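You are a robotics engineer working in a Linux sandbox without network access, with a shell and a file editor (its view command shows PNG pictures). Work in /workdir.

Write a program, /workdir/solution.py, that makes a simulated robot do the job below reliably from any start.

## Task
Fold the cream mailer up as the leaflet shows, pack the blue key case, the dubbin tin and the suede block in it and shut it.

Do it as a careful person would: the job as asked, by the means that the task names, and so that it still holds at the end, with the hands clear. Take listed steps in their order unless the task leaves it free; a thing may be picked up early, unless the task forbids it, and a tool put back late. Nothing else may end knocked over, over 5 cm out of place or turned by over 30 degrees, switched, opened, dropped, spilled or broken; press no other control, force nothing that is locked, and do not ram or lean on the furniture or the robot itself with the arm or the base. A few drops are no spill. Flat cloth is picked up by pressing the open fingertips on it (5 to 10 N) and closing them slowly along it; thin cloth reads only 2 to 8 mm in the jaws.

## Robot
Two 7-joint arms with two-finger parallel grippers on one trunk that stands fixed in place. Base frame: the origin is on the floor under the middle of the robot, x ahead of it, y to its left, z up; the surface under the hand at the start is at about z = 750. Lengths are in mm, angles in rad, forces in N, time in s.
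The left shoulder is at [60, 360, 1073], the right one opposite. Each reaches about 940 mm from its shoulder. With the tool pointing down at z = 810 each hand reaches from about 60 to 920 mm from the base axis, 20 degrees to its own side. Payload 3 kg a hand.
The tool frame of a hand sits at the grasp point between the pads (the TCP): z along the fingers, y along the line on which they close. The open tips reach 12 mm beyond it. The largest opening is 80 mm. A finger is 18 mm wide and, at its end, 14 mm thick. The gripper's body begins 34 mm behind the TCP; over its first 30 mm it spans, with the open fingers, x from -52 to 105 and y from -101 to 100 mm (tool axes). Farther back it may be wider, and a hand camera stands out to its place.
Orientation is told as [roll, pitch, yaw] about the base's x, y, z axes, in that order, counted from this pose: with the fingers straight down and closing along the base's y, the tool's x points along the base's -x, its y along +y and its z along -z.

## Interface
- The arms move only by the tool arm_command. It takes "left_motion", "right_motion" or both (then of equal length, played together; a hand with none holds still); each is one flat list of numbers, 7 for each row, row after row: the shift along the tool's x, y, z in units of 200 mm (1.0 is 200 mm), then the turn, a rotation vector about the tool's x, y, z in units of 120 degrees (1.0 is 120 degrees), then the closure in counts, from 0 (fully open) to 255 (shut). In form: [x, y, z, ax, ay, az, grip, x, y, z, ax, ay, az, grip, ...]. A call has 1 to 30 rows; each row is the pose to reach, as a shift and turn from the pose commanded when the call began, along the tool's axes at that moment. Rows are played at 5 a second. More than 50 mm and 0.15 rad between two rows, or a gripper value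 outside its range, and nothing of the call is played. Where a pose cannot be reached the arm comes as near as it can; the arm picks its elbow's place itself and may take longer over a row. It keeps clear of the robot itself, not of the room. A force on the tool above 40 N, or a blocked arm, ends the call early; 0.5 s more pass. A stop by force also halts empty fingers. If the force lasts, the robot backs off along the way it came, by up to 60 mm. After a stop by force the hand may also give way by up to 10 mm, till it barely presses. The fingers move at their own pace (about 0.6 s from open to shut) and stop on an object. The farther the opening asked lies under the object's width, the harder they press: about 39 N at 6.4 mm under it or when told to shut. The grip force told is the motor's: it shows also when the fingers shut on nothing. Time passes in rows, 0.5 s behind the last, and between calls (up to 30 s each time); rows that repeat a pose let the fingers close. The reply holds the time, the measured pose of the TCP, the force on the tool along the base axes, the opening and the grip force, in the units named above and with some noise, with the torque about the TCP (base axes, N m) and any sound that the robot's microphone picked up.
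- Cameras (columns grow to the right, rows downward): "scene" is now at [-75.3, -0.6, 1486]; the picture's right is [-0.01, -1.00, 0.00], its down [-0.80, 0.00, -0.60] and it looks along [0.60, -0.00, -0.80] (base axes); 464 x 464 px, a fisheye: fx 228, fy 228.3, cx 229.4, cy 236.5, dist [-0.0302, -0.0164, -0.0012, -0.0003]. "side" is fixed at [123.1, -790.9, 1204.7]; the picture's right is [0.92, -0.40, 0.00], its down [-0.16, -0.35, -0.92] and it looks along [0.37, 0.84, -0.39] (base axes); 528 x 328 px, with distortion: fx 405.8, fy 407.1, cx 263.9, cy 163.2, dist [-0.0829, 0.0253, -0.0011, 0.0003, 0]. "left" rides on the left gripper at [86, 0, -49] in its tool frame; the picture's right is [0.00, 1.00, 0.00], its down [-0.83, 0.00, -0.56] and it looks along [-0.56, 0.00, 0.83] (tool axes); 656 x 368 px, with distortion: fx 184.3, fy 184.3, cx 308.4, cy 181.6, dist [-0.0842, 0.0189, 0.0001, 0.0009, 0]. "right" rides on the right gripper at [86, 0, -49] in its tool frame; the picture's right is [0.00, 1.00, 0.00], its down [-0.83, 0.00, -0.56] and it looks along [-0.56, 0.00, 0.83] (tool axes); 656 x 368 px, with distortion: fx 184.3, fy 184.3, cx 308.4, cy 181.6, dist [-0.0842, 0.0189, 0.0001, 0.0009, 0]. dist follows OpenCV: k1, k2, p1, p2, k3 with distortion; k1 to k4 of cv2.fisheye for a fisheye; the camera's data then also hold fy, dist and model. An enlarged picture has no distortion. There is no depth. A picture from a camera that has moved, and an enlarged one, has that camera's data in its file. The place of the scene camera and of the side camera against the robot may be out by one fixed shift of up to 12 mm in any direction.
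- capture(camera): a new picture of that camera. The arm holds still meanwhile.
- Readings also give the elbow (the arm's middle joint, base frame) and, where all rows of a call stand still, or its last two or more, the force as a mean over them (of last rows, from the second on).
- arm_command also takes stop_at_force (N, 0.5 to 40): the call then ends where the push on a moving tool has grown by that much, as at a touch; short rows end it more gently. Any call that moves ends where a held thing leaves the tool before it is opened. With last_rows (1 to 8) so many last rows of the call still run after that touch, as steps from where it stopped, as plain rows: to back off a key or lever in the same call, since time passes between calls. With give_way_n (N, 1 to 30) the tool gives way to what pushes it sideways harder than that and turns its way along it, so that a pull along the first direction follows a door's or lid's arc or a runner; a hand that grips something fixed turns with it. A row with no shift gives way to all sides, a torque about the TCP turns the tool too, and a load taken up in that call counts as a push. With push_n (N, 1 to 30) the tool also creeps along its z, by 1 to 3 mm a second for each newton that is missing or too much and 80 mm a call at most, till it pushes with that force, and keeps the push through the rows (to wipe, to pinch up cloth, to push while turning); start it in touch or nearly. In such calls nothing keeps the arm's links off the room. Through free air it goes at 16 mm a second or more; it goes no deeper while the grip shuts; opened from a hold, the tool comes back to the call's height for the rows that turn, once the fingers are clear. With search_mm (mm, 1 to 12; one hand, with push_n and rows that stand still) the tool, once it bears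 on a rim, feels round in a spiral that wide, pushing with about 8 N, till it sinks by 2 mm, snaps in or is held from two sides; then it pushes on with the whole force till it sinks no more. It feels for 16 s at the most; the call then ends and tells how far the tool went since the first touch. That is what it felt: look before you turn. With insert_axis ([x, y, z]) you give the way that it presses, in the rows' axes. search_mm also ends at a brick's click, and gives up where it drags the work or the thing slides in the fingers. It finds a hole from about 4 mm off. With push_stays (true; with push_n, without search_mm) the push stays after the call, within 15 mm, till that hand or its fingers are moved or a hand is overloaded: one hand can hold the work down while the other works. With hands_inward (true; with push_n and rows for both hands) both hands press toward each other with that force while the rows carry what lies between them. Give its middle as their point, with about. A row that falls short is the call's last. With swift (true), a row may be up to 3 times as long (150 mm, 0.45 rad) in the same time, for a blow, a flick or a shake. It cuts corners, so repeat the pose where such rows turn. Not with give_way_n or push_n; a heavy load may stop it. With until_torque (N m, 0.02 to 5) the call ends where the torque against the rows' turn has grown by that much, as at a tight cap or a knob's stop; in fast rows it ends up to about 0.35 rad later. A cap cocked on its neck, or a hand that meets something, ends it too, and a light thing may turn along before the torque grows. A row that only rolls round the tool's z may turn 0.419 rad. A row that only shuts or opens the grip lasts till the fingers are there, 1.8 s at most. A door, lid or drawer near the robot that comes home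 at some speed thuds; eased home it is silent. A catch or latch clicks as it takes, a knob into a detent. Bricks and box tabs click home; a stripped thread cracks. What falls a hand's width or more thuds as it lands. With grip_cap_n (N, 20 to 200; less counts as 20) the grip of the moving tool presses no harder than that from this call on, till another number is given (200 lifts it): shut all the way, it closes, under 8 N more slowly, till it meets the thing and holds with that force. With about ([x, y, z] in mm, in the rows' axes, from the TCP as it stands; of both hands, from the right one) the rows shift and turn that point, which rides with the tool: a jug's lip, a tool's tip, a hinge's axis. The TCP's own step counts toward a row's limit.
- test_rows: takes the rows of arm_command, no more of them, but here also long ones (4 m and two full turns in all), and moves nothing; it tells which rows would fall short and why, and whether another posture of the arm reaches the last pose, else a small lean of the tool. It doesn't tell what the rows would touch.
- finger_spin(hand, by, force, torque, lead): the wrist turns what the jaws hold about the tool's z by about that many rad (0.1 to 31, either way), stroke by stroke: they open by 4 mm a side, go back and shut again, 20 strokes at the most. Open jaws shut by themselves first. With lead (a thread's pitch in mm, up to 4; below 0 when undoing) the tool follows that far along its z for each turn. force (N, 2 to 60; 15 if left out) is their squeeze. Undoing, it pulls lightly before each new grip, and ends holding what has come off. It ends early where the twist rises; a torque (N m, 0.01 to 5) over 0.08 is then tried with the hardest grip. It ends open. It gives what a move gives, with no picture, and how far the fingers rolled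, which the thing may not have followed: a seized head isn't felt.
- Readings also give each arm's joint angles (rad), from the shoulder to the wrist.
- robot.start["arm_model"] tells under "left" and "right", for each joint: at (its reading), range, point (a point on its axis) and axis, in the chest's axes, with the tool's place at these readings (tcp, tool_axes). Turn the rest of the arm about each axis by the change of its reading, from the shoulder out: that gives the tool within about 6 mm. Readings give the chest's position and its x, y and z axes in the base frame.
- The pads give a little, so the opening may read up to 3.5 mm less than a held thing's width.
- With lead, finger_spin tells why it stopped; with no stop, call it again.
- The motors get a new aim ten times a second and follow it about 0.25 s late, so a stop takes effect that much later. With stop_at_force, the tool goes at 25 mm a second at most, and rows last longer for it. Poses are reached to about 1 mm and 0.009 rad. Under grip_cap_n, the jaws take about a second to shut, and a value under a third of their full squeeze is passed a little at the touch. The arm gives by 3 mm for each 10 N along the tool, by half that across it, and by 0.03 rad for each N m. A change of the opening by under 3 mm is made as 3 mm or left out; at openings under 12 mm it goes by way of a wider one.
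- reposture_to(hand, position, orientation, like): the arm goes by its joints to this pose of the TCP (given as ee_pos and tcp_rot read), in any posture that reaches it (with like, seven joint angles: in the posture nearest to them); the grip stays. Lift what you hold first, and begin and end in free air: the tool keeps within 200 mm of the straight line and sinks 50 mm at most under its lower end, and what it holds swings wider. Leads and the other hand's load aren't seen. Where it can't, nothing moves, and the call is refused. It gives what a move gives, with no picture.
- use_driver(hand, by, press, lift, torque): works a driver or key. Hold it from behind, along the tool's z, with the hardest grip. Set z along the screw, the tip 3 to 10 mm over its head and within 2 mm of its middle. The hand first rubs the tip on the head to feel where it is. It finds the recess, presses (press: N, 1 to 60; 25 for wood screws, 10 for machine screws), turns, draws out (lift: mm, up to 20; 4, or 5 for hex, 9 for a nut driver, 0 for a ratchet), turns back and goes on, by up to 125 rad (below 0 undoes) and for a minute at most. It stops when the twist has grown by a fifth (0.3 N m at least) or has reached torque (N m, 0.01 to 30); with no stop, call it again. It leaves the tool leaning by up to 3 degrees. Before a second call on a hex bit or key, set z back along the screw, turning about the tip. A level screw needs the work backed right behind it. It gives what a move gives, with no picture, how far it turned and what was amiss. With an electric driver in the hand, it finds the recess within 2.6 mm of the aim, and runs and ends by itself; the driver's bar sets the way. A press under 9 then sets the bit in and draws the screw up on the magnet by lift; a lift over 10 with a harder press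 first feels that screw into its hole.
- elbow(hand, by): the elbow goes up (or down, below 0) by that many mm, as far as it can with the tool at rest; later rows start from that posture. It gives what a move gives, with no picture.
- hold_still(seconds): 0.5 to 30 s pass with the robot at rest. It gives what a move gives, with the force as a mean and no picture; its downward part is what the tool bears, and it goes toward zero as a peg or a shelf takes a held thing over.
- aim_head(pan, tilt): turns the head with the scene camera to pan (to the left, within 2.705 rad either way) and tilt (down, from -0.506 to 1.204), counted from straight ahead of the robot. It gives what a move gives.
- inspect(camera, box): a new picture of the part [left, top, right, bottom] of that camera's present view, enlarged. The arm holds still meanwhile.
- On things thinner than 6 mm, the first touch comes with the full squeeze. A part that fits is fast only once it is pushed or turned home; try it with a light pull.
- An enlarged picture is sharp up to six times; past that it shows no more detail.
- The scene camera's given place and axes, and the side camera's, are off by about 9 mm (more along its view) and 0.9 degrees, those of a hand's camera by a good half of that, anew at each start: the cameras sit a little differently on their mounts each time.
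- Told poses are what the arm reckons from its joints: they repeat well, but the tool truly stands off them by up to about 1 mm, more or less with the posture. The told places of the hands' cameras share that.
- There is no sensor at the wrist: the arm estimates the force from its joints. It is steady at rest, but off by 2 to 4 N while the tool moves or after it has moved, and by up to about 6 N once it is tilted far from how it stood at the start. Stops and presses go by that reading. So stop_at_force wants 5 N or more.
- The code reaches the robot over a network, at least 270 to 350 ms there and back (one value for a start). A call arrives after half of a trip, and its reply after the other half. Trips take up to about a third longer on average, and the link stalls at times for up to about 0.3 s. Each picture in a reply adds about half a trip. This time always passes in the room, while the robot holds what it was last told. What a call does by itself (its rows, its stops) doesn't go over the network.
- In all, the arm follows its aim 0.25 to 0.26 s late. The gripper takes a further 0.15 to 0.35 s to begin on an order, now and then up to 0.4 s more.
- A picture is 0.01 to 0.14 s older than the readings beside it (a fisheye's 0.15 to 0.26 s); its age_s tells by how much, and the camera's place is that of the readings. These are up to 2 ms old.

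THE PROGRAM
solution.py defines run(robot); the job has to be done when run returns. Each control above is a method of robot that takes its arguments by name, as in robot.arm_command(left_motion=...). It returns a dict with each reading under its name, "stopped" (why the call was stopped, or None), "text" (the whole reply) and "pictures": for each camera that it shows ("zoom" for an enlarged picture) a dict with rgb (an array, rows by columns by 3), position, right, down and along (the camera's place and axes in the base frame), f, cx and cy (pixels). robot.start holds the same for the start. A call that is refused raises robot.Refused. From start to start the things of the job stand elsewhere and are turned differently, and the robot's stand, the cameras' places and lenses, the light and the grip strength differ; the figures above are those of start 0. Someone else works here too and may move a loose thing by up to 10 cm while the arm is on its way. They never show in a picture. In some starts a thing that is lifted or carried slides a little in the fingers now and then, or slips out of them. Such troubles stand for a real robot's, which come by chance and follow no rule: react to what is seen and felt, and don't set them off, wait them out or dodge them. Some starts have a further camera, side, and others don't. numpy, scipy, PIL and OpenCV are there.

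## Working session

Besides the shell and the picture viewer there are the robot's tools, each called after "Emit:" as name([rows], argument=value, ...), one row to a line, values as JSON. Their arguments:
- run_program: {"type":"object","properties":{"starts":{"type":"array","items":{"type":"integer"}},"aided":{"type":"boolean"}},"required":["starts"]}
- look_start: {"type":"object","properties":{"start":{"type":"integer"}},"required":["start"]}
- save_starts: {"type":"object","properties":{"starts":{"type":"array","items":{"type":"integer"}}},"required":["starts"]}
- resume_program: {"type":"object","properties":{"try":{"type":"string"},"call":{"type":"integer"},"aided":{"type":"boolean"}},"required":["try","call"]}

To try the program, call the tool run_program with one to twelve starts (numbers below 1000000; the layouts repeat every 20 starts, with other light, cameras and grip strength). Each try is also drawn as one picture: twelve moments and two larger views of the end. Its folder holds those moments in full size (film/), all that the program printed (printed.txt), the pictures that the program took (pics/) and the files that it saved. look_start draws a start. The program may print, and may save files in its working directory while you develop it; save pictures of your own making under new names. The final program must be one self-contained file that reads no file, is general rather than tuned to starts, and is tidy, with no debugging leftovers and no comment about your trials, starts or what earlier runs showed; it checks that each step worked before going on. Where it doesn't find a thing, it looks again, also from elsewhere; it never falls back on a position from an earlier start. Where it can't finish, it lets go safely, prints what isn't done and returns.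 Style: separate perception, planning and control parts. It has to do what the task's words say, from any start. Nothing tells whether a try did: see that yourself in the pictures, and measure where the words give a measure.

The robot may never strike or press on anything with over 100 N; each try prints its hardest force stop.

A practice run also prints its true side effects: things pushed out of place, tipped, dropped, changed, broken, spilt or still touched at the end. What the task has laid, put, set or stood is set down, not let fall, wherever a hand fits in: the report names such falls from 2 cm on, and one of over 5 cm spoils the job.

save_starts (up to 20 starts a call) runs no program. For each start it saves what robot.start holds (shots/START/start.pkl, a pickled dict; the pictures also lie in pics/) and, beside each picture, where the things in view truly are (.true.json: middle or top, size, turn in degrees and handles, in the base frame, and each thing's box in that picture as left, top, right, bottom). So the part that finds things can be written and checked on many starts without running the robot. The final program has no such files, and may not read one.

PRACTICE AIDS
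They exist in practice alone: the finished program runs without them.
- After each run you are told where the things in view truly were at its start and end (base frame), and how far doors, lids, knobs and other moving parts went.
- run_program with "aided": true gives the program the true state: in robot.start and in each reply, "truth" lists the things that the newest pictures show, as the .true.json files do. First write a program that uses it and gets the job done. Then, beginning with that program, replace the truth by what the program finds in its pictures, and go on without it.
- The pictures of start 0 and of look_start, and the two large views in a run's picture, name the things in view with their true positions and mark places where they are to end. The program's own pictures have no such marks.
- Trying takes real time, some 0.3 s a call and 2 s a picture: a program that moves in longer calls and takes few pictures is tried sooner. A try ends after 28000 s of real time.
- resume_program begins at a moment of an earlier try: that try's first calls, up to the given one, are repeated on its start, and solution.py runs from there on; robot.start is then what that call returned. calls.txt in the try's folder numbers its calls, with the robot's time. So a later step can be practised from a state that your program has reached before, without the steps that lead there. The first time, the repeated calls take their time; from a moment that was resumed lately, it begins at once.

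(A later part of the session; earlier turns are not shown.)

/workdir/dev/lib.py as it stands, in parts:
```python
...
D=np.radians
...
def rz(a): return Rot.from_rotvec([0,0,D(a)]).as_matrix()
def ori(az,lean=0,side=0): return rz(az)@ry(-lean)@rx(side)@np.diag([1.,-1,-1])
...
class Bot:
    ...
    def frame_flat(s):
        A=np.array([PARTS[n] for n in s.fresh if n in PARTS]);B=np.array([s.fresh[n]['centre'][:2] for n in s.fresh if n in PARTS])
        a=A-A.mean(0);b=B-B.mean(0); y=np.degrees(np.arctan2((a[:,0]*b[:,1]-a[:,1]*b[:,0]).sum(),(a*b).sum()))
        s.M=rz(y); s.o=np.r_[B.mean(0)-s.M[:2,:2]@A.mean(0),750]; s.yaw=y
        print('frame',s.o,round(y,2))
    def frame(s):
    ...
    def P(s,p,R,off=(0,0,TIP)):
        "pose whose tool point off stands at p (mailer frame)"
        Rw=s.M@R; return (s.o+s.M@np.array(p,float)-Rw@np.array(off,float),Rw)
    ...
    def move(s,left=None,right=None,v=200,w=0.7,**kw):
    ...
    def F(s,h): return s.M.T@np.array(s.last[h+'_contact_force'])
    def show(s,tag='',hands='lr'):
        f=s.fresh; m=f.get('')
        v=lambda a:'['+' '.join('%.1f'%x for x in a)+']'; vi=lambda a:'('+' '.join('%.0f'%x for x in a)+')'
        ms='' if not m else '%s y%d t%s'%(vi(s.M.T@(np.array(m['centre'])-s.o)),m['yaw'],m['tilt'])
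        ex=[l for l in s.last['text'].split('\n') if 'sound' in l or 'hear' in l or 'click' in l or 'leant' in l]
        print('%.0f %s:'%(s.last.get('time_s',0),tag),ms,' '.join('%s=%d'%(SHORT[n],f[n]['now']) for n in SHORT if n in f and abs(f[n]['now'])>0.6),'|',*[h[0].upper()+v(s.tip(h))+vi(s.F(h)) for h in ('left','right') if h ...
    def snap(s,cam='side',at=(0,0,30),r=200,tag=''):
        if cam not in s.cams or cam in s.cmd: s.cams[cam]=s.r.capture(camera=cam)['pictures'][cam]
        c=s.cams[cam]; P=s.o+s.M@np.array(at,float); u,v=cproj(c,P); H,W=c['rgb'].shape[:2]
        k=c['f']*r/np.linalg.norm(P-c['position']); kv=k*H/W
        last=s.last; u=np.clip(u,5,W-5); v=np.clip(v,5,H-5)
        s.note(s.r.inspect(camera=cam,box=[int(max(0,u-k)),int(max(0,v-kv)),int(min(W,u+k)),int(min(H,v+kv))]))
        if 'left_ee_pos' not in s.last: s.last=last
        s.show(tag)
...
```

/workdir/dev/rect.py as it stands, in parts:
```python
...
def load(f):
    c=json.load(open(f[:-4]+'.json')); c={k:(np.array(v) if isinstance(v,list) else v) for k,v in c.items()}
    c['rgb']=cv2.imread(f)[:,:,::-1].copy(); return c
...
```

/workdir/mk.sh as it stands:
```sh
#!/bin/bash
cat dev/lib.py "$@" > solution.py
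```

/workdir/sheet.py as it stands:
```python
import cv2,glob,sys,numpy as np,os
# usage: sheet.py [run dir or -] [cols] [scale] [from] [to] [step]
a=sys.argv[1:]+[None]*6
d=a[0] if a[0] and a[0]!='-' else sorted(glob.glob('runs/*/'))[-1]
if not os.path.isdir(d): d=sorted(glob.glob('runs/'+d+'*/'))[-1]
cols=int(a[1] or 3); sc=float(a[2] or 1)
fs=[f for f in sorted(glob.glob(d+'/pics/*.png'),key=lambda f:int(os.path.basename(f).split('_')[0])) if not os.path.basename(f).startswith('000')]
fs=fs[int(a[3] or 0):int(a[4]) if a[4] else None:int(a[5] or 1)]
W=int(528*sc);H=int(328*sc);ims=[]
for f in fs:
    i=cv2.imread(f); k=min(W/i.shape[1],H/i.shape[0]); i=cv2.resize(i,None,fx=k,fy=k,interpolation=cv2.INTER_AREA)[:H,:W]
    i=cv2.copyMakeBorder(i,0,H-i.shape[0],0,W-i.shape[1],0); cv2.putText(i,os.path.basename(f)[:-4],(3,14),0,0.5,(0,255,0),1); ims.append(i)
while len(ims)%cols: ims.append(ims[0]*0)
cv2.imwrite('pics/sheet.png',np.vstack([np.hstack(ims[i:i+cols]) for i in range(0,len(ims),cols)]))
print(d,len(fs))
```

View /workdir/pics/a.png

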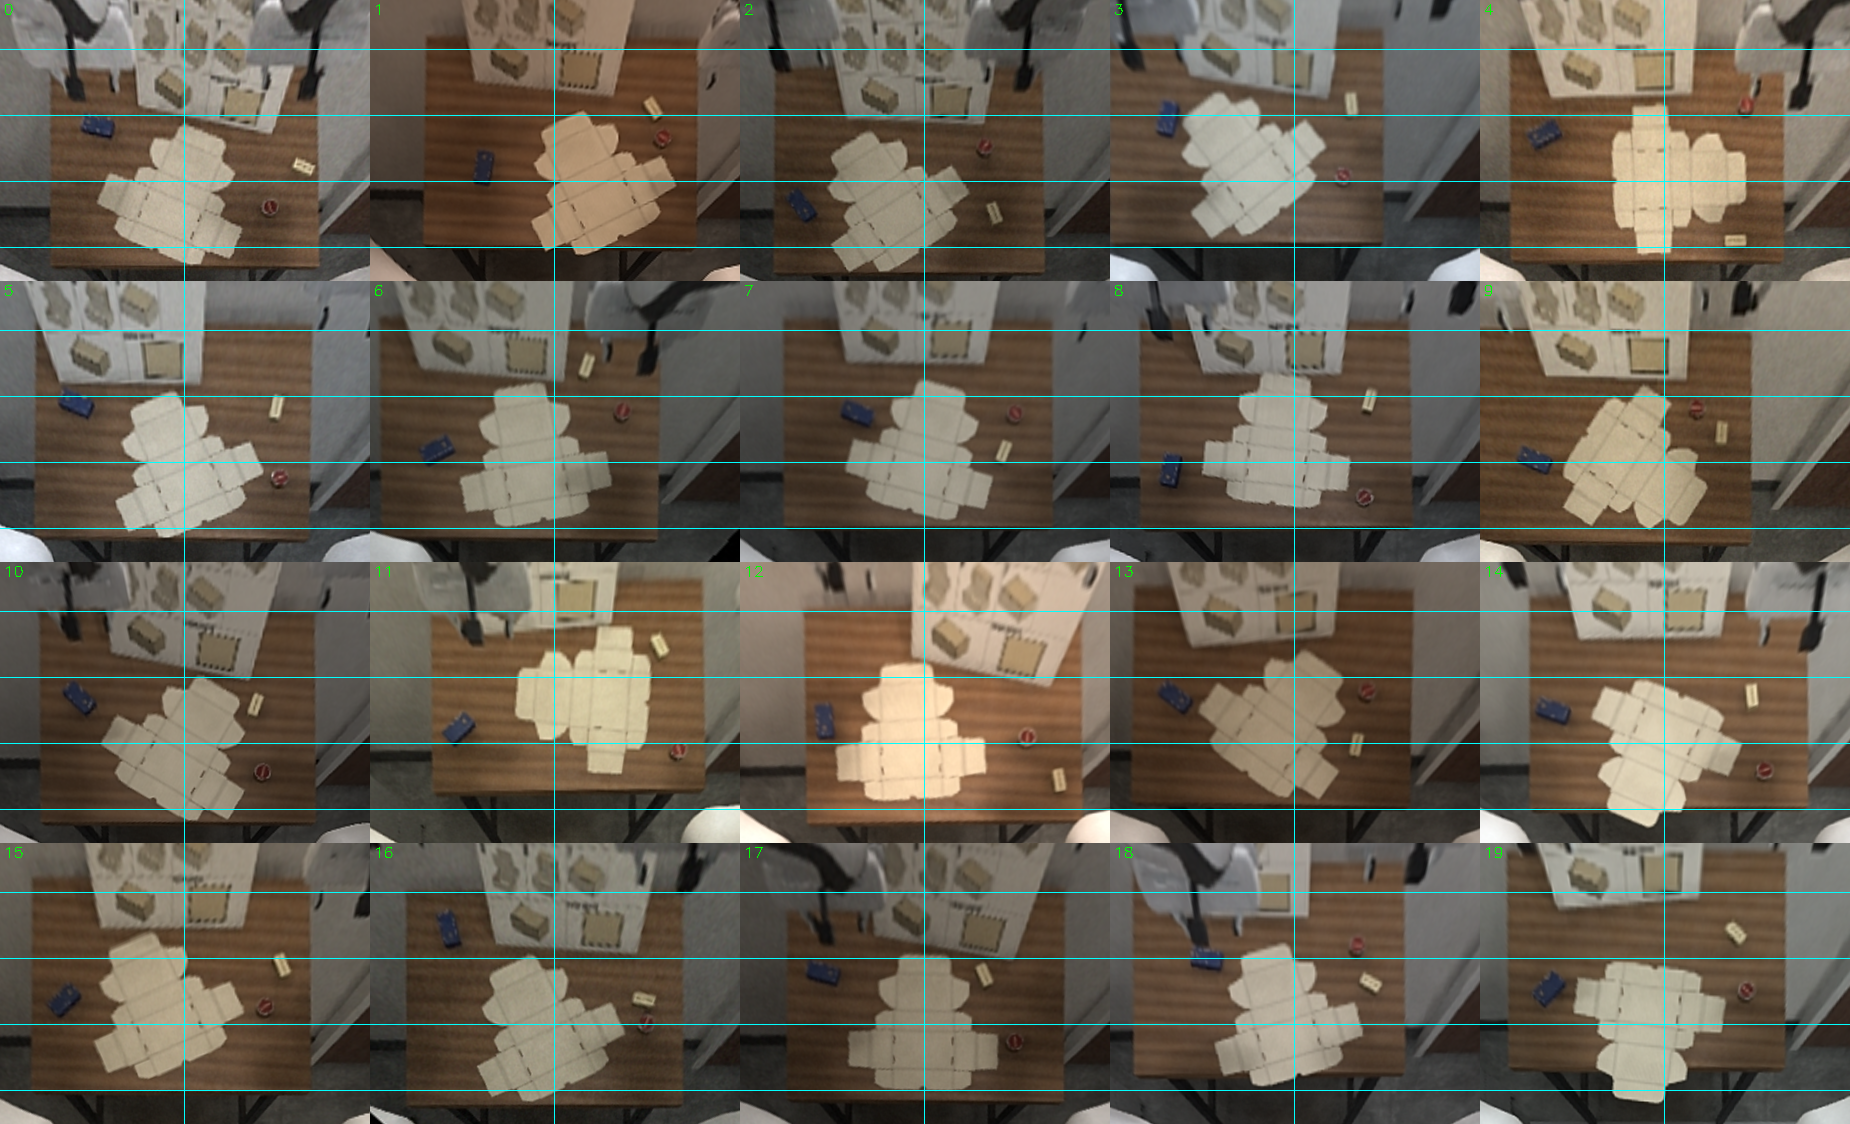

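```bash
cd /workdir; cat > dev/ops2.py <<'E'
def at(b,h,p,R,w=None,off=(0,0,12)):
    q=b.P(p,R,off); return q if w is None else q+(w,)
def up(b,h,dz=90):
    p,R=b.cmd[h]; return (p+[0,0,dz],R)
def joints(b):
    print('   q',*[np.degrees(b.last[h+'_joint angles']).round().astype(int) for h in ('left','right')])
def press(b,h,p,az,lean=-8,w=70,depth=6,z0=70):
    R=ori(az,lean); off=(8*np.sign(-lean),0,12)
    b.move(**{h:[b.P((*p,z0),R)+(w,),b.P((*p,9),R,off)]})
    b.move(**{h:[b.P((*p,z),R,off) for z in (6,4.5,3,1.5,3-depth/2-1,3-depth)]}); b.show('press',h[0])
def carry(b,h,xy,yaw,v=80):
    "take the blank along to a new place"
    p,R=b.cmd[h]; pl=b.M.T@(p-b.o); Rl=b.M.T@R; d=(yaw-b.yaw+180)%360-180
    n=int(max(abs(d)/4,np.linalg.norm(np.array(xy)-b.o[:2])/12))+1; w=[]
    for k in np.arange(1,n+1)/n:
        M=rz(b.yaw+d*k); o=b.o+k*np.r_[np.array(xy)-b.o[:2],0]; w.append((o+M@pl,M@Rl))
    b.move(**{h:w}); b.o,b.M,b.yaw=o,M,yaw; b.show('carried',h[0])
def ang(b,n): return b.th[n]['now']
def pry(b,h,H,az,L,camaz,t0,tilt,z0=60,depth=6,more=4,gap=6,a=15):
    "one finger holds the parent panel, the other one's pad lifts the flap by its edge"
    sg=1 if (camaz-az)%360==270 else -1
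    u=np.array([np.cos(D(az)),np.sin(D(az)),0]); H=np.array([*H,0.])
    R=lambda t: ori(camaz,0,t*sg)
    e=L*np.cos(D(t0)); w0=min(80,e+a+3)
    fl=lambda r,z,t: b.P(H+u*(e+r)+[0,0,z],R(t),(0,-sg*w0/2,12))
    b.move(**{h:[fl(gap,z0,-3.5)+(w0,),fl(gap,7,-3.5)]},grip_cap_n=200)
    b.move(**{h:[fl(gap,z,-3.5) for z in (4.5,3,1.8,.6)]+[fl(r,.6,-3.5) for r in (4,2,0,-1.5)]+[fl(-1.5,z,t) for z,t in((.3,-2.5),(0,-1.5),(-depth/3,-.7),(-2*depth/3,0),(-depth,0))]})
    b.move(**{h:[w0-14]},grip_cap_n=20); w=b.last[h+'_grip_width']; b.show('shut %.1f %.1f'%(w,b.last[h+'_finger_force']),h[0])
    off=np.array([0,sg*(w/2+11),9]); p,R1=b.cmd[h]; piv=b.M.T@(p+R1@off-b.o)
    at=lambda t: b.P(piv-[0,0,more*min(t/20,1)],R(t),off)
    b.move(**{h:[at(t) for t in (2,5,8,12,16,20,24,28,32,36) if t<=tilt]}); w=b.last[h+'_grip_width']; b.show('tilt %d w %.1f %.1f'%(tilt,w,b.last[h+'_finger_force']),h[0])
    p,R1=b.cmd[h]
    b.move(**{h:[(p+[0,0,2],R1,w+3),(p+[0,0,8],R1),(p+[0,0,14],R1),fl(gap+2,45,0)+(w0,)]},grip_cap_n=200); b.show('off',h[0])
def e3(a): return np.array([0,np.cos(D(a)),np.sin(D(a))])
def chain(B,L,T,s):
    "point s along the outer face of back wall, lid and tuck flap"
    p=np.array([0,56.5,1.5]); a=0
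    for l,t in ((60.8,B),(110,L),(1e9,T)):
        a+=t; d=min(l,s); p=p+d*e3(a); s-=d
        if s<=0: return p+1.5*e3(a-90)
def back(b,h,t0,x=-55):
    w=44; R=ori(0,0,0); sg=-1   # az 0: tool y along -Y, the rear finger is at -y
    edge=chain(0,0,t0,224.8)[1]
    rear=lambda p,w,t=0,hh=0: b.P(p,ori(0,0,t),(0,-w/2,12-hh))+(w,)
    b.move(**{h:[rear((x,edge+7,60),w+14,-2),rear((x,edge+7,6),w+14,-2)]})
    b.move(**{h:[rear((x,edge+7,z),w+14,-2) for z in (3,1.2)]+[rear((x,edge-3,1.2),w+14,-2)]}); b.show('under',h[0])
    b.move(**{h:[rear((x,edge-9,3),w+14,0)]+[rear(chain(B,min(8,B+4),t0+min(12,6+B),209)+[x,0,0],w if B>4 else w+14,0,17.5) for B in (0,3,6,10,15)]}); b.show('B15',h[0])
    for Bs in ((22,30,38,45),(52,60,68,75)):
        b.move(**{h:[rear(chain(B,8,t0+12,209)+[x,0,0],w,0,17.5) for B in Bs]}); b.show('B%d'%Bs[-1],h[0])
    b.snap('side',at=(0,60,100),r=230); joints(b)
    b.move(**{h:[rear(chain(B,8,t0+10,196)+[x,0,0],w,t) for B,t in ((85,-5),(95,-15),(105,-28),(110,-32))]}); b.show('B110',h[0])
    front=lambda p,t: b.P(p,ori(0,0,t),(0,12,12))+(0,)
    b.move(**{h:[rear(chain(112,8,t0+10,190)+[x,0,0],0,-35)]*3}); b.show('closed',h[0]); b.snap('side',at=(0,60,100),r=230); joints(b)
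    for ws in (((115,6,160,-40,x),(120,5,125,-40,-30)),((126,2,85,-35,0),(135,0,52,-25,20)),((145,0,50,-18,20),(155,0,50,-12,20)),((163,0,50,-8,20),(168,0,50,-5,20),(172,0,50,-3,20))):
        b.move(**{h:[front(chain(B,L,0,s)+[xx,0,0],t) for B,L,s,t,xx in ws]},v=120); b.show('B%d'%ws[-1][0],h[0])
    b.snap('side',at=(0,0,30),r=230); joints(b)
    b.move(**{h:[front(chain(B,0,0,s)+[20,0,0],t) for B,s,t in ((150,52,-15),(125,55,-35),(100,60,-50))]+[front((20,130,110),-40),front((100,200,200),0)]},v=120); b.show('rel',h[0])
    b.snap('side',at=(0,0,60),r=230)
E
cat > dev/e7.py <<'E'
def run(robot):
    b=Bot(robot); b.snap('scene',r=330); b.frame_flat(); b.snap('scene',at=(0,20,0),r=100); b.frame()
    b.move(right=[b.P((200,0,220),ori(-45))],left=[b.P((-200,0,200),ori(-135))])
    press(b,'left',(-190,0),-180,-10,depth=5); carry(b,'left',(405,45),-90); b.move(left=[up(b,'left',10),up(b,'left',100)]); b.frame()
    for t in (24,32):
        pry(b,'right',(35,-56.5),-90,60.3,0,ang(b,'front wall'),t); b.frame(); joints(b)
    b.move(right=[b.P((100,100,120),ori(0))])
    press(b,'left',(-190,0),-180,-10,depth=5); carry(b,'left',(350,45),-90); b.move(left=[up(b,'left',10),up(b,'left',100)]); b.frame(); joints(b)
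    b.snap('scene',at=(0,110,0),r=100)
    for t in (24,32):
        pry(b,'right',(-20,227),90,54,0,ang(b,'tuck flap'),t); b.frame(); joints(b)
    press(b,'left',(-190,0),-180,-10,depth=5)
    back(b,'right',ang(b,'tuck flap'))
E
./mk.sh dev/ops2.py dev/e7.py; ls shots/*/pics/000_side.png | tr '\n' ' '
```

```text
shots/0/pics/000_side.png shots/1/pics/000_side.png shots/10/pics/000_side.png shots/11/pics/000_side.png shots/12/pics/000_side.png shots/13/pics/000_side.png shots/14/pics/000_side.png shots/15/pics/000_side.png shots/16/pics/000_side.png shots/17/pics/000_side.png shots/18/pics/000_side.png shots/19/pics/000_side.png shots/2/pics/000_side.png shots/3/pics/000_side.png shots/4/pics/000_side.png shots/5/pics/000_side.png shots/6/pics/000_side.png shots/7/pics/000_side.png shots/8/pics/000_side.png shots/9/pics/000_side.png 
```

Emit:
run_program(starts=[17], aided=true)

```text
start 17: the program crashed; ended at 91 s after 40 calls; force stops 3, the hardest at 40 N; side effects: mailer left inner is still touched; picture: runs/020_start17/film.png
truly, at the start (base frame, mm): cream mailer middle [403.0, 3.0, 751.0], turned -91.0 degrees; blue key case middle [623.0, 300.0, 758.0], turned -105.0 degrees; cream mailer inside top [407.0, 3.0, 753.0], turned -91.0 degrees; dubbin tin middle [423.0, -266.0, 758.0], turned 6.0 degrees; suede block middle [618.0, -174.0, 758.0], turned -155.0 degrees; cream mailer left back ear middle [490.0, 117.0, 751.0], turned to 0.0 degrees (shut 90.0, open 0.0); cream mailer left inner wall middle [405.0, 194.0, 751.0], turned to 0.0 degrees (shut 90.0, open 0.0); cream mailer left wall top middle [404.0, 161.0, 751.0], turned to 0.0 degrees (shut 90.0, open 0.0); cream mailer left outer wall middle [404.0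, 127.0, 751.0], turned to -0.0 degrees (shut 90.0, open 0.0); cream mailer left lid wing middle [577.0, 105.0, 751.0], turned to 0.0 degrees (shut 90.0, open 0.0); cream mailer back wall middle [490.0, 2.0, 751.0], turned to -0.0 degrees (shut 90.0, open 0.0); cream mailer left front ear middle [318.0, 118.0, 751.0], turned to -0.0 degrees (shut 90.0, open 0.0); cream mailer lid middle [575.0, 1.0, 751.0], turned to -0.0 degrees (shut 90.0, open 0.0); cream mailer tuck flap middle [657.0, 0.0, 751.0], turned to -0.0 degrees (shut 90.0, open 0.0); leaflet middle [775.0, -69.0, 895.0], turned -100.0 degrees; cream mailer front wall middle [316.0, 4.0, 751.0], turned to 0.0 degrees (shut 90.0, open 0.0)
truly, at the end (base frame, mm): cream mailer middle [364.0, 29.0, 752.0], turned -90.0 degrees; blue key case middle [623.0, 300.0, 758.0], turned -105.0 degrees; cream mailer inside top [368.0, 29.0, 753.0], turned -90.0 degrees; dubbin tin middle [423.0, -266.0, 758.0], turned 6.0 degrees; suede block middle [618.0, -174.0, 758.0], turned -155.0 degrees; cream mailer left inner wall middle [363.0, 220.0, 751.0], turned to 0.5 degrees (shut 90.0, open 0.0); cream mailer left wall top middle [363.0, 187.0, 751.0], turned to -0.5 degrees (shut 90.0, open 0.0); cream mailer left outer wall middle [363.0, 153.0, 752.0], turned to -0.1 degrees (shut 90.0, open 0.0); cream mailer left front ear middle [281.0, 143.0, 764.0], turned to 0.0 degrees (shut 90.0, open 0.0); cream mailer left back ear middle [449.0, 144.0, 752.0], turned to 0.2 degrees (shut 90.0, open 0.0); cream mailer left lid wing middle [537.0, 134.0, 752.0], turned to 0.4 degrees (shut 90.0, open 0.0); cream mailer lid middle [536.0, 29.0, 752.0], turned to 0.2 degrees (shut 90.0, open 0.0); cream mailer back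 wall middle [451.0, 29.0, 752.0], turned to -0.1 degrees (shut 90.0, open 0.0); cream mailer front wall middle [280.0, 28.0, 765.0], turned to 25.6 degrees (shut 90.0, open 0.0); cream mailer tuck flap middle [618.0, 29.0, 752.0], turned to 1.0 degrees (shut 90.0, open 0.0); cream mailer right lid wing middle [537.0, -75.0, 752.0], turned to 0.5 degrees (shut 90.0, open 0.0)
truly, parts that move: cream mailer left back ear turns from 90 (shut) to 0 (open) degrees: 0 at the start, 0 to 0.2 on the way, 0.2 at the end; cream mailer left inner wall turns from 90 (shut) to 0 (open) degrees: 0 at the start, 0 to 0.5 on the way, 0.5 at the end; cream mailer left wall top turns from 90 (shut) to 0 (open) degrees: 0 at the start, -0.5 to 0 on the way, -0.5 at the end; cream mailer left outer wall turns from 90 (shut) to 0 (open) degrees: -0 at the start, -0.1 to 0.1 on the way, -0.1 at the end; cream mailer left lid wing turns from 90 (shut) to 0 (open) degrees: 0 at the start, 0 to 0.4 on the way, 0.4 at the end; cream mailer back wall turns from 90 (shut) to 0 (open) degrees: -0 at the start, -0.2 to -0 on the way, -0.1 at the end; cream mailer left front ear turns from 90 (shut) to 0 (open) degrees: -0 at the start, -0 to -0 on the way, 0 at the end; cream mailer lid turns from 90 (shut) to 0 (open) degrees: -0 at the start, -0 to 0.2 on the way, 0.2 at the end
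. ] -90.22
   q [ 33  -4  -8 161  26  20 -89] [ 21  16  27 150 -24  18 -20]
38 shut 75.3 16.1: (-0 2 1) y-91 t0 F=11 | R[35.2 -76.2 2.0](4 -4 22)
41 tilt 32 w 66.2 7.5: (-0 2 1) y-91 t0 F=55 | R[35.0 -66.8 24.6](5 -0 31)
44 off: (1 1 1) y-90 t0 F=25 | R[36.1 -86.1 44.4](1 -0 2)
frame [406.4  14.2 750. ] -90.22
   q [ 33  -4  -8 161  26  20 -89] [ 15  17  32 149 -30  19 -16]
49 press: (0 -0 2) y-90 t0  | L[-182.0 0.2 4.8](-2 -3 16)
  !! left err 32.7 stopped in row 5 (left hand): the force on the tool passed its limit at 40 N (the readings are from after the stop); the commanded pose is now the measured one ['stops so far: 2, the hardest at 40 N', 'stopped in row 5 (left hand): the force on the tool passed its limit at 40 N (the readings are from after the stop); the commanded pose is now the measured one']
51 carried: (16 39 2) y-88 t0  | L[-166.8 28.4 5.0](-0 -0 0)
frame [389.4  29.1 750. ] -88.24
   q [ 27  -8  -2 167  27  19 -91] [ -5  16  35 132 -17  36 -47]
52 : (0 -0 2) y-88 t0  | L[-183.8 -6.0 105.1](-1 -0 -1) R[119.1 112.2 119.2](0 1 -1)
  !! right err 8.7 stopped in row 1 (right hand): the force on the tool passed its limit at 40 N (the readings are from after the stop); the commanded pose is now the measured one ['stops so far: 3, the hardest at 40 N', 'stopped in row 1 (right hand): the force on the tool passed its limit at 40 N (the readings are from after the stop); the commanded pose is now the measured one']
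61 shut 60.8 0.5: (1 -8 2) y-88 t0 T=1 | R[-20.8 243.5 2.7](1 0 3)
63 tilt 24 w 58.1 0.0: (-1 -7 2) y-88 t0 T=1 | R[-20.7 241.1 20.4](-3 1 6)
66 off: (-0 -8 2) y-88 t0 T=1 | R[-19.5 253.1 46.1](1 1 1)
frame [381.6  29.3 750. ] -88.0
   q [ 27  -8  -2 167  28  19 -91] [ 17  52  24  84 -26  49 -42]
74 shut 61.3 6.5: (0 -6 2) y-88 t0 T=1 | R[-20.6 245.9 2.7](3 4 17)
76 tilt 32 w 56.4 0.0: (0 -5 2) y-88 t0  | R[-21.3 237.9 23.1](2 -2 21)
79 off: (1 -11 2) y-88 t0  | R[-20.1 252.1 44.1](1 1 -0)
frame [371.6  28.3 750. ] -88.0
   q [ 27  -8  -2 167  28  19 -91] [ 18  51  22  86 -23  48 -43]
82 press: (0 -1 2) y-88 t0  | L[-183.1 -0.7 4.4](-0 -1 19)
85 under: (0 -1 2) y-88 t0 F=25 | R[-54.2 251.4 2.6](1 6 1)
87 B15: (-1 -9 2) y-90 t0 F=25 T=1 | R[-54.4 226.1 63.6](1 1 -2)
90 B45: (-1 -8 2) y-90 t0 F=25 T=1 | R[-55.5 160.4 148.4](1 1 1)
  !! right err 83.1 None ['right hand out of reach, approached as far as the arm can: row 2 (row 2: the arm would meet the other arm; short by 29.0 mm and 0.0 rad)', 'stops so far: 3, the hardest at 40 N']
reach
```

```bash
cd /workdir; head -c 1900 runs/020_start17/printed.txt; python3 - <<'E'
import pickle,numpy as np
s=pickle.load(open('/workdir/shots/17/start.pkl','rb'))
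m=s['arm_model']
for h in m:
    print(h, m[h].keys() if isinstance(m[h],dict) else type(m[h]))
    for j in m[h]['joints']: print(j)
    print(m[h]['tcp'],m[h]['tool_axes'])
E
```

```text
0 : (403 3 1) y-91 t0  | L[499.0 184.4 241.7](0 0 0) R[614.5 -319.0 282.0](0 0 0)
frame [402.8   2.8 750. ] -90.61
0 : (-0 0 1) y-91 t0  | L[-182.6 94.2 241.7](0 0 0) R[319.5 215.1 282.0](0 0 0)
frame [402.7   2.7 750. ] -90.8
8 press: (-0 0 2) y-91 t0  | L[-182.1 0.4 4.5](-0 -4 16)
  !! left err 29.2 stopped in row 4 (left hand): the force on the tool passed its limit at 40 N (the readings are from after the stop); the commanded pose is now the measured one ['stops so far: 1, the hardest at 40 N', 'stopped in row 4 (left hand): the force on the tool passed its limit at 40 N (the readings are from after the stop); the commanded pose is now the measured one']
9 carried: (30 -1 2) y-90 t0  | L[-153.4 0.9 4.9](-1 0 0)
frame [404.4  14.8 750. ] -90.13
23 shut 79.4 17.1: (-0 1 1) y-90 t0  | R[35.7 -76.7 1.8](3 -5 22)
25 tilt 24 w 75.1 16.8: (-0 2 1) y-90 t0 F=33 | R[35.3 -71.2 20.3](6 -4 33)
27 off: (-0 1 2) y-90 t0 F=11 | R[36.2 -86.9 44.7](-1 2 -2)
frame [405.4  14.8 750. ] -90.22
   q [ 33  -4  -8 161  26  20 -89] [ 21  16  27 150 -24  18 -20]
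38 shut 75.3 16.1: (-0 2 1) y-91 t0 F=11 | R[35.2 -76.2 2.0](4 -4 22)
41 tilt 32 w 66.2 7.5: (-0 2 1) y-91 t0 F=55 | R[35.0 -66.8 24.6](5 -0 31)
44 off: (1 1 1) y-90 t0 F=25 | R[36.1 -86.1 44.4](1 -0 2)
frame [406.4  14.2 750. ] -90.22
   q [ 33  -4  -8 161  26  20 -89] [ 15  17  32 149 -30  19 -16]
49 press: (0 -0 2) y-90 t0  | L[-182.0 0.2 4.8](-2 -3 16)
  !! left err 32.7 stopped in row 5 (left hand): the force on the tool passed its limit at 40 N (the readings are from after the stop); the commanded pose is now the measured one ['stops so far: 2, the hardest at 40 N', 'stopped in row 5 (left hand): the force on the tool passed its limit at 40 N (the readings are from after the stop); the commanded pose is now the measured one']
51 carried: (16 39 2) y-88 t0  | L[-166.8 28.4 5.0](-0 -0 0)
frame [389.4  29.1 750. ] -88.24
   q [left dict_keys(['at', 'range', 'point', 'axis', 'slides', 'tcp', 'tool_axes'])Traceback (most recent call last):
  File "<stdin>", line 6, in <module>
KeyError: 'joints'
```

```bash
cd /workdir; python3 - <<'E'
import pickle,numpy as np
np.set_printoptions(precision=2,suppress=True,linewidth=200)
s=pickle.load(open('/workdir/shots/17/start.pkl','rb'))
m=s['arm_model']
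for h in m:
    print(h)
    for i in range(7): print(np.degrees(m[h]['at'][i]).round(),np.degrees(m[h]['range'][i]).round(),m[h]['point'][i],m[h]['axis'][i])
    print(m[h]['tcp'],m[h]['tool_axes'])
print([k for k in s])
E
```

```text
left
16.0 [-164.  164.] [60.0, 360.0, 0.0] [0.0, 0.0, -1.0]
-8.0 [-99.  99.] [60.0, 360.0, 0.0] [0.2794, 0.9602, 0.0]
6.0 [-164.  164.] [19.0, 371.9, 313.1] [0.1298, -0.0378, -0.9908]
138.0 [  6. 174.] [94.9, 341.6, 324.2] [0.3699, 0.929, 0.013]
1.0 [-164.  164.] [416.8, 216.0, 137.5] [-0.7095, 0.2734, 0.6496]
49.0 [-33. 179.] [416.8, 216.0, 137.5] [0.3593, 0.9332, -0.0003]
21.0 [-209.  119.] [498.9, 184.3, 30.5] [-0.0002, 0.0004, 1.0]
[499.0, 184.3, -69.5] [[-1.0, 0.0, -0.0002], [0.0, 1.0, -0.0004], [0.0002, -0.0004, -1.0]]
right
5.0 [-164.  164.] [60.0, -360.0, 0.0] [0.0, 0.0, 1.0]
3.0 [-99.  99.] [60.0, -360.0, 0.0] [-0.0795, 0.9968, 0.0]
-0.0 [-164.  164.] [76.0, -358.7, 315.6] [0.0508, 0.004, 0.9987]
119.0 [  6. 174.] [158.2, -352.7, 311.4] [-0.0735, 0.9973, -0.0003]
0.0 [-164.  164.] [526.6, -325.6, 178.0] [0.8459, 0.0622, -0.5297]
58.0 [-33. 179.] [526.6, -325.6, 178.0] [-0.0733, 0.9973, 0.0]
4.0 [-209.  119.] [614.4, -319.1, 71.0] [0.0001, 0.0001, -1.0]
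[614.4, -319.1, -29.0] [[-1.0, -0.0004, -0.0001], [-0.0004, 1.0, 0.0001], [0.0001, 0.0001, -1.0]]
['stopped', 'text', 'time_s', 'left_ee_pos', 'left_tcp_rot', 'left_contact_force', 'left_wrist_torque', 'left_grip_width', 'left_finger_force', 'left_joint angles', 'left_elbow', 'right_ee_pos', 'right_tcp_rot', 'right_contact_force', 'right_wrist_torque', 'right_grip_width', 'right_finger_force', 'right_joint angles', 'right_elbow', 'chest position', 'chest axes', 'head pan, tilt', 'pictures', 'arm_model']
```

```bash
cd /workdir; python3 - <<'E'
s=open('dev/ops2.py').read()
s=s.replace("""    n=int(max(abs(d)/4,np.linalg.norm(np.array(xy)-b.o[:2])/12))+1; w=[]
    for k in np.arange(1,n+1)/n:
""","""    n=int((abs(D(d))*(np.hypot(*pl[:2])+40)+np.linalg.norm(np.array(xy)-b.o[:2]))/(v/5))+1; w=[]
    for k in np.r_[.25,.75,np.arange(1.5,n,1),n]/n:
""").replace("v=80):","v=25):")
i=s.index("    b.move(**{h:[w0-14]}"); j=s.index("    p,R1=b.cmd[h]\n    b.move(**{h:[(p+[0,0,2]")
s=s[:i]+"""    f=b.F(h)[2]
    if f<21: p,R1=b.cmd[h]; b.move(**{h:[(p-[0,0,(23-f)/2.3],R1)]*2})
    b.show('down',h[0])
    b.move(**{h:[w0-5]},grip_cap_n=20); w=b.last[h+'_grip_width']; b.show('shut %.1f %.1f %.1f'%(w0,w,b.last[h+'_finger_force']),h[0])
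    off=np.array([0,sg*(w/2+11),9]); p,R1=b.cmd[h]; piv=b.M.T@(p+R1@off-b.o)
    at=lambda t: b.P(piv-[0,0,more*min(t/20,1)],R(t),off)+(w-(4 if t<10 else 7 if t<22 else 10 if t<30 else 13),)
    b.move(**{h:[at(t) for t in (2,5,8,12,16,20,24,28,32,36) if t<=tilt]}); w=b.last[h+'_grip_width']; b.show('tilt %d w %.1f %.1f'%(tilt,w,b.last[h+'_finger_force']),h[0])
"""+s[j:]
s=s.replace("more=4","more=2").replace("x=-55):","x=-40):")
open('dev/ops2.py','w').write(s)
E
cat > dev/e7.py <<'E'
def run(robot):
    b=Bot(robot); b.snap('scene',r=330); b.frame_flat(); b.snap('scene',at=(0,20,0),r=100); b.frame()
    b.move(right=[b.P((200,0,220),ori(-45))],left=[b.P((-200,0,200),ori(-135))])
    press(b,'left',(-190,0),-180,-10,depth=3); carry(b,'left',(405,45),-90); b.move(left=[up(b,'left',10),up(b,'left',100)]); b.frame()
    for t in (24,32):
        pry(b,'right',(35,-56.5),-90,60.3,0,ang(b,'front wall'),t); b.frame()
    b.move(right=[b.P((100,100,120),ori(0))])
    press(b,'left',(-190,0),-180,-10,depth=3); carry(b,'left',(350,45),-90); b.move(left=[up(b,'left',10),up(b,'left',100)]); b.frame()
    b.snap('scene',at=(0,110,0),r=100)
    for t in (24,32):
        pry(b,'right',(-20,227),90,54,0,ang(b,'tuck flap'),t); b.frame()
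    press(b,'left',(-210,0),-180,-20,depth=5)
    back(b,'right',ang(b,'tuck flap'))
E
./mk.sh dev/ops2.py dev/e7.py
```

```text
(no output)
```

Emit:
run_program(starts=[17], aided=true)

```text
start 17: the program ran to its end; ended at 122 s after 55 calls; force stops 3, the hardest at 45 N; side effects: mailer left inner is still touched; picture: runs/021_start17/film.png
truly, at the start (base frame, mm): cream mailer middle [403.0, 3.0, 751.0], turned -91.0 degrees; blue key case middle [623.0, 300.0, 758.0], turned -105.0 degrees; cream mailer inside top [407.0, 3.0, 753.0], turned -91.0 degrees; dubbin tin middle [423.0, -266.0, 758.0], turned 6.0 degrees; suede block middle [618.0, -174.0, 758.0], turned -155.0 degrees; cream mailer left back ear middle [490.0, 117.0, 751.0], turned to 0.0 degrees (shut 90.0, open 0.0); cream mailer left inner wall middle [405.0, 194.0, 751.0], turned to 0.0 degrees (shut 90.0, open 0.0); cream mailer left wall top middle [404.0, 161.0, 751.0], turned to 0.0 degrees (shut 90.0, open 0.0); cream mailer left outer wall middle [404.0, 127.0, 751.0], turned to -0.0 degrees (shut 90.0, open 0.0); cream mailer left lid wing middle [577.0, 105.0, 751.0], turned to 0.0 degrees (shut 90.0, open 0.0); cream mailer back wall middle [490.0, 2.0, 751.0], turned to -0.0 degrees (shut 90.0, open 0.0); cream mailer left front ear middle [318.0, 118.0, 751.0], turned to -0.0 degrees (shut 90.0, open 0.0); cream mailer lid middle [575.0, 1.0, 751.0], turned to -0.0 degrees (shut 90.0, open 0.0); cream mailer tuck flap middle [657.0, 0.0, 751.0], turned to -0.0 degrees (shut 90.0, open 0.0); leaflet middle [775.0, -69.0, 895.0], turned -100.0 degrees; cream mailer front wall middle [316.0, 4.0, 751.0], turned to 0.0 degrees (shut 90.0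, open 0.0)
truly, at the end (base frame, mm): cream mailer middle [354.0, 47.0, 751.0], turned -90.0 degrees; blue key case middle [623.0, 300.0, 758.0], turned -105.0 degrees; cream mailer inside top [358.0, 47.0, 753.0], turned -90.0 degrees; dubbin tin middle [423.0, -266.0, 758.0], turned 6.0 degrees; suede block middle [618.0, -174.0, 758.0], turned -155.0 degrees; cream mailer left inner wall middle [356.0, 238.0, 751.0], turned to 0.0 degrees (shut 90.0, open 0.0); cream mailer left wall top middle [356.0, 205.0, 752.0], turned to -0.0 degrees (shut 90.0, open 0.0); cream mailer left outer wall middle [355.0, 171.0, 752.0], turned to 0.0 degrees (shut 90.0, open 0.0); cream mailer left back ear middle [419.0, 161.0, 780.0], turned to -7.6 degrees (shut 90.0, open 0.0); cream mailer left front ear middle [273.0, 162.0, 764.0], turned to 0.0 degrees (shut 90.0, open 0.0); cream mailer left lid wing middle [413.0, 151.0, 867.0], turned to 0.2 degrees (shut 90.0, open 0.0); cream mailer right lid wing middle [411.0, -58.0, 867.0], turned to 0.2 degrees (shut 90.0, open 0.0); cream mailer tuck flap middle [393.0, 47.0, 944.0], turned to 20.4 degrees (shut 90.0, open 0.0); cream mailer lid middle [412.0, 46.0, 866.0], turned to 15.8 degrees (shut 90.0, open 0.0); cream mailer back wall middle [415.0, 46.0, 782.0], turned to 81.7 degrees (shut 90.0, open 0.0); leaflet middle [775.0, -69.0, 895.0], turned -100.0 degrees
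truly, parts that move: cream mailer left back ear turns from 90 (shut) to 0 (open) degrees: 0 at the start, -21.8 to 0.1 on the way, -7.6 at the end; cream mailer left inner wall turns from 90 (shut) to 0 (open) degrees: 0 at the start, 0 to 0.6 on the way, 0 at the end; cream mailer left wall top turns from 90 (shut) to 0 (open) degrees: 0 at the start, -0.2 to 0.4 on the way, -0 at the end; cream mailer left outer wall turns from 90 (shut) to 0 (open) degrees: -0 at the start, -0.8 to -0 on the way, 0 at the end; cream mailer left lid wing turns from 90 (shut) to 0 (open) degrees: 0 at the start, 0 to 0.2 on the way, 0.2 at the end; cream mailer back wall turns from 90 (shut) to 0 (open) degrees: -0 at the start, -0 to 145.6 on the way, 81.7 at the end; cream mailer left front ear turns from 90 (shut) to 0 (open) degrees: -0 at the start, -0 to -0 on the way, 0 at the end; cream mailer lid turns from 90 (shut) to 0 (open) degrees: -0 at the start, -0 to 29.3 on the way, 15.8 at the end
.2 2.4](6 -2 22)
91 tilt 32 w 61.8 5.9: (-2 -1 2) y-87 t0 T=48 | R[-21.9 237.8 25.1](0 1 21)
93 off: (-1 -5 2) y-87 t0 T=20 | R[-20.3 253.0 44.3](0 1 1)
frame [365.5  46.7 750. ] -87.0
97 press: (-0 -0 2) y-87 t0 T=20 | L[-202.1 0.7 6.0](-1 -2 17)
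100 under: (-0 -0 2) y-88 t0 F=26 T=20 | R[-39.3 248.4 2.6](-1 5 3)
102 B15: (-0 -1 3) y-88 t0 B=13 L=11 T=26 lO=0 | R[-40.1 217.2 71.6](-1 3 -2)
104 B45: (-0 -1 2) y-88 t0 B=42 F=26 L=13 T=27 | R[-39.5 148.0 151.1](1 4 0)
105 B75: (-0 -1 2) y-88 t0 B=76 F=26 L=11 T=26 | R[-40.2 48.1 184.8](-0 2 0)
105 : (-0 -1 2) y-88 t0 B=76 F=26 L=10 T=25 | L[-202.1 0.7 6.0](-2 -1 15) R[-40.2 48.1 184.8](-0 2 0)
   q [  32   14   -8  159   96   20 -158] [ 20  15  33 122 -12  46 -32]
108 B110: (-0 -1 1) y-88 t0 B=110 F=26 L=9 T=24 | R[-40.5 -55.9 179.7](1 2 1)
  !! right err 6.7 stopped in row 3 (left hand): the force on the tool passed its limit at 40 N (the readings are from after the stop); the commanded pose is now the measured one ['stops so far: 2, the hardest at 40 N', 'stopped in row 3 (left hand): the force on the tool passed its limit at 40 N (the readings are from after the stop); the commanded pose is now the measured one']
109 closed: (-2 8 2) y-88 t0 B=100 F=26 L=28 T=21 | R[-41.8 -42.0 167.8](2 2 0)
109 : (-2 8 2) y-88 t0 B=100 F=26 L=27 T=21 | L[-201.9 1.2 6.4](-1 0 -0) R[-41.8 -42.0 167.8](2 2 0)
   q [  32   14   -8  159   96   19 -157] [ 15  24  39 116  12  69 -46]
111 B120: (-2 8 1) y-88 t0 B=109 F=26 L=29 T=21 | R[-30.0 -0.9 100.6](1 2 2)
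113 B135: (-2 8 1) y-88 t0 B=137 L=17 lb=-2 rb=-2 | R[18.2 31.6 38.2](-3 2 7)
114 B155: (-2 8 1) y-88 t0 B=143 F=26 L=17 lb=-9 rb=-9 | R[18.6 29.5 33.2](-1 11 22)
  !! right err 25.1 stopped in row 3 (right hand): the force on the tool passed its limit at 45 N (the readings are from after the stop); the commanded pose is now the measured one ['stops so far: 3, the hardest at 45 N', 'stopped in row 3 (right hand): the force on the tool passed its limit at 45 N (the readings are from after the stop); the commanded pose is now the measured one']
116 B172: (-1 -0 1) y-89 t0 B=145 L=16 lb=-21 rb=-21 | R[18.6 28.6 32.4](0 4 7)
116 : (-1 -0 1) y-89 t0 B=144 L=16 lb=-21 rb=-21 | L[-202.5 0.9 6.5](-2 -0 0) R[18.6 28.6 32.4](0 4 7)
   q [  32   14   -8  159   96   19 -157] [ 26  27  21 131 -13  27 -36]
121 rel: (-1 -11 1) y-90 t0 B=81 L=15 T=20 lb=-7 | R[99.0 209.5 197.2](-1 2 -1)
121 : (-1 -11 1) y-90 t0 B=81 L=15 T=20 lb=-7 | L[-201.9 1.2 6.4](-1 0 0) R[99.0 209.5 197.2](-1 2 -1)
```

```bash
cd /workdir; head -c 2300 runs/021*/printed.txt; python3 sheet.py - 3 1 2
```

```text
0 : (403 3 1) y-91 t0  | L[499.0 184.4 241.7](0 0 0) R[614.5 -319.0 282.0](0 0 0)
frame [402.8   2.8 750. ] -90.61
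0 : (-0 0 1) y-91 t0  | L[-182.6 94.2 241.7](0 0 0) R[319.5 215.1 282.0](0 0 0)
frame [402.7   2.7 750. ] -90.8
8 press: (-0 0 2) y-91 t0  | L[-181.5 0.1 4.6](-1 -3 12)
11 carried: (10 -0 2) y-90 t0  | L[-180.4 0.2 4.6](5 -2 12)
frame [404.6  35.4 750. ] -90.22
20 down: (-1 1 1) y-90 t0  | R[34.7 -76.1 1.9](5 -6 22)
26 shut 78.3 79.4 13.3: (-1 1 1) y-90 t0  | R[34.5 -75.9 1.8](4 -3 21)
29 tilt 24 w 73.2 9.4: (-1 2 1) y-90 t0 F=33 | R[33.9 -71.4 20.3](2 -4 26)
31 off: (0 2 2) y-90 t0 F=11 | R[35.7 -85.8 45.6](-1 2 -1)
frame [406.6  35.4 750. ] -90.22
37 down: (-1 2 1) y-90 t0 F=11 | R[34.3 -75.1 1.9](5 -6 23)
43 shut 77.0 77.8 13.5: (-1 2 1) y-90 t0 F=11 | R[34.2 -74.7 1.9](4 -5 23)
46 tilt 32 w 66.4 3.6: (-1 2 1) y-90 t0 F=57 | R[33.6 -65.4 25.1](3 2 25)
48 off: (-1 2 2) y-90 t0 F=26 | R[35.3 -84.8 45.2](1 2 -0)
frame [409.2  36.  750. ] -90.0
54 press: (-0 -0 2) y-90 t0  | L[-181.8 -0.3 4.7](-1 -2 13)
57 carried: (0 22 2) y-87 t0  | L[-181.7 2.1 4.5](1 4 14)
frame [370.6  45.3 750. ] -87.15
59 : (0 0 2) y-87 t0  | L[-182.9 -11.6 101.4](-1 0 -1) R[116.4 133.1 119.9](-0 1 -1)
67 down: (0 -3 2) y-87 t0  | R[-20.2 243.8 2.0](5 -3 23)
72 shut 72.0 71.6 11.5: (0 -3 2) y-87 t0  | R[-20.5 243.5 2.0](5 -4 22)
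  !! right err 6.9 stopped in row 6 (right hand): the force on the tool passed its limit at 40 N (the readings are from after the stop); the commanded pose is now the measured one ['stops so far: 1, the hardest at 40 N', 'stopped in row 6 (right hand): the force on the tool passed its limit at 40 N (the readings are from after the stop); the commanded pose is now the measured one']
74 tilt 24 w 62.9 0.3: (-1 -1 2) y-87 t0 T=2 | R[-20.9 242.2 13.0](-0 -1 6)
76 off: (-1 -1 2) y-87 t0 T=2 | R[-19.9 252.8 43.4](0 0 -0)
frame [369.8  46.  750. ] -87.0
83 down: (-0 -2 2) y-87 t0 T=2 | R[-20.8 244.4 2.5](5 1 22)
88 shut 72.0 71.6 11.7: (-0 -2 2) y-87 t0 T=2 | R[-20.9 244.2 2.4](6 -2 22)
91 tilt 32 w 61.8 5.9: (-2 -1 2) y-87 t0 T=48 | R[-21.9 237.8 25.1](0 1 21)
93 off: (-1 -5 2) y-87 t0 T=20 | R[-20.3 253.0 44.3](0 1 1)
frame [365.5  46.7 750. ] -87.0
97 press: (-0 -0 2) y-87 t0 T=20 | L[-202.1 0.7 6.0](-1 -2 17)
100 under: (-0 -0 2) y-88 t0 F=26 T=20 | R[-runs/021_start17/ 5
```

```bash
cd /workdir; python3 sheet.py - 3 1 0; cat runs/021*/calls.txt | tail -22 | tr '\n' ';'
```

```text
runs/021_start17/ 7
34 82.6 s arm_command;35 88.5 s arm_command;36 91.1 s arm_command;37 93.4 s arm_command;38 95.0 s arm_command;39 97.1 s arm_command;40 98.5 s arm_command;41 100.0 s arm_command;42 102.0 s arm_command;43 103.7 s arm_command;44 105.3 s arm_command;45 105.7 s inspect;46 107.9 s arm_command;47 109.2 s arm_command;48 109.5 s inspect;49 111.3 s arm_command;50 113.2 s arm_command;51 114.4 s arm_command;52 116.0 s arm_command;53 116.3 s inspect;54 121.2 s arm_command;55 121.6 s inspect;
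```

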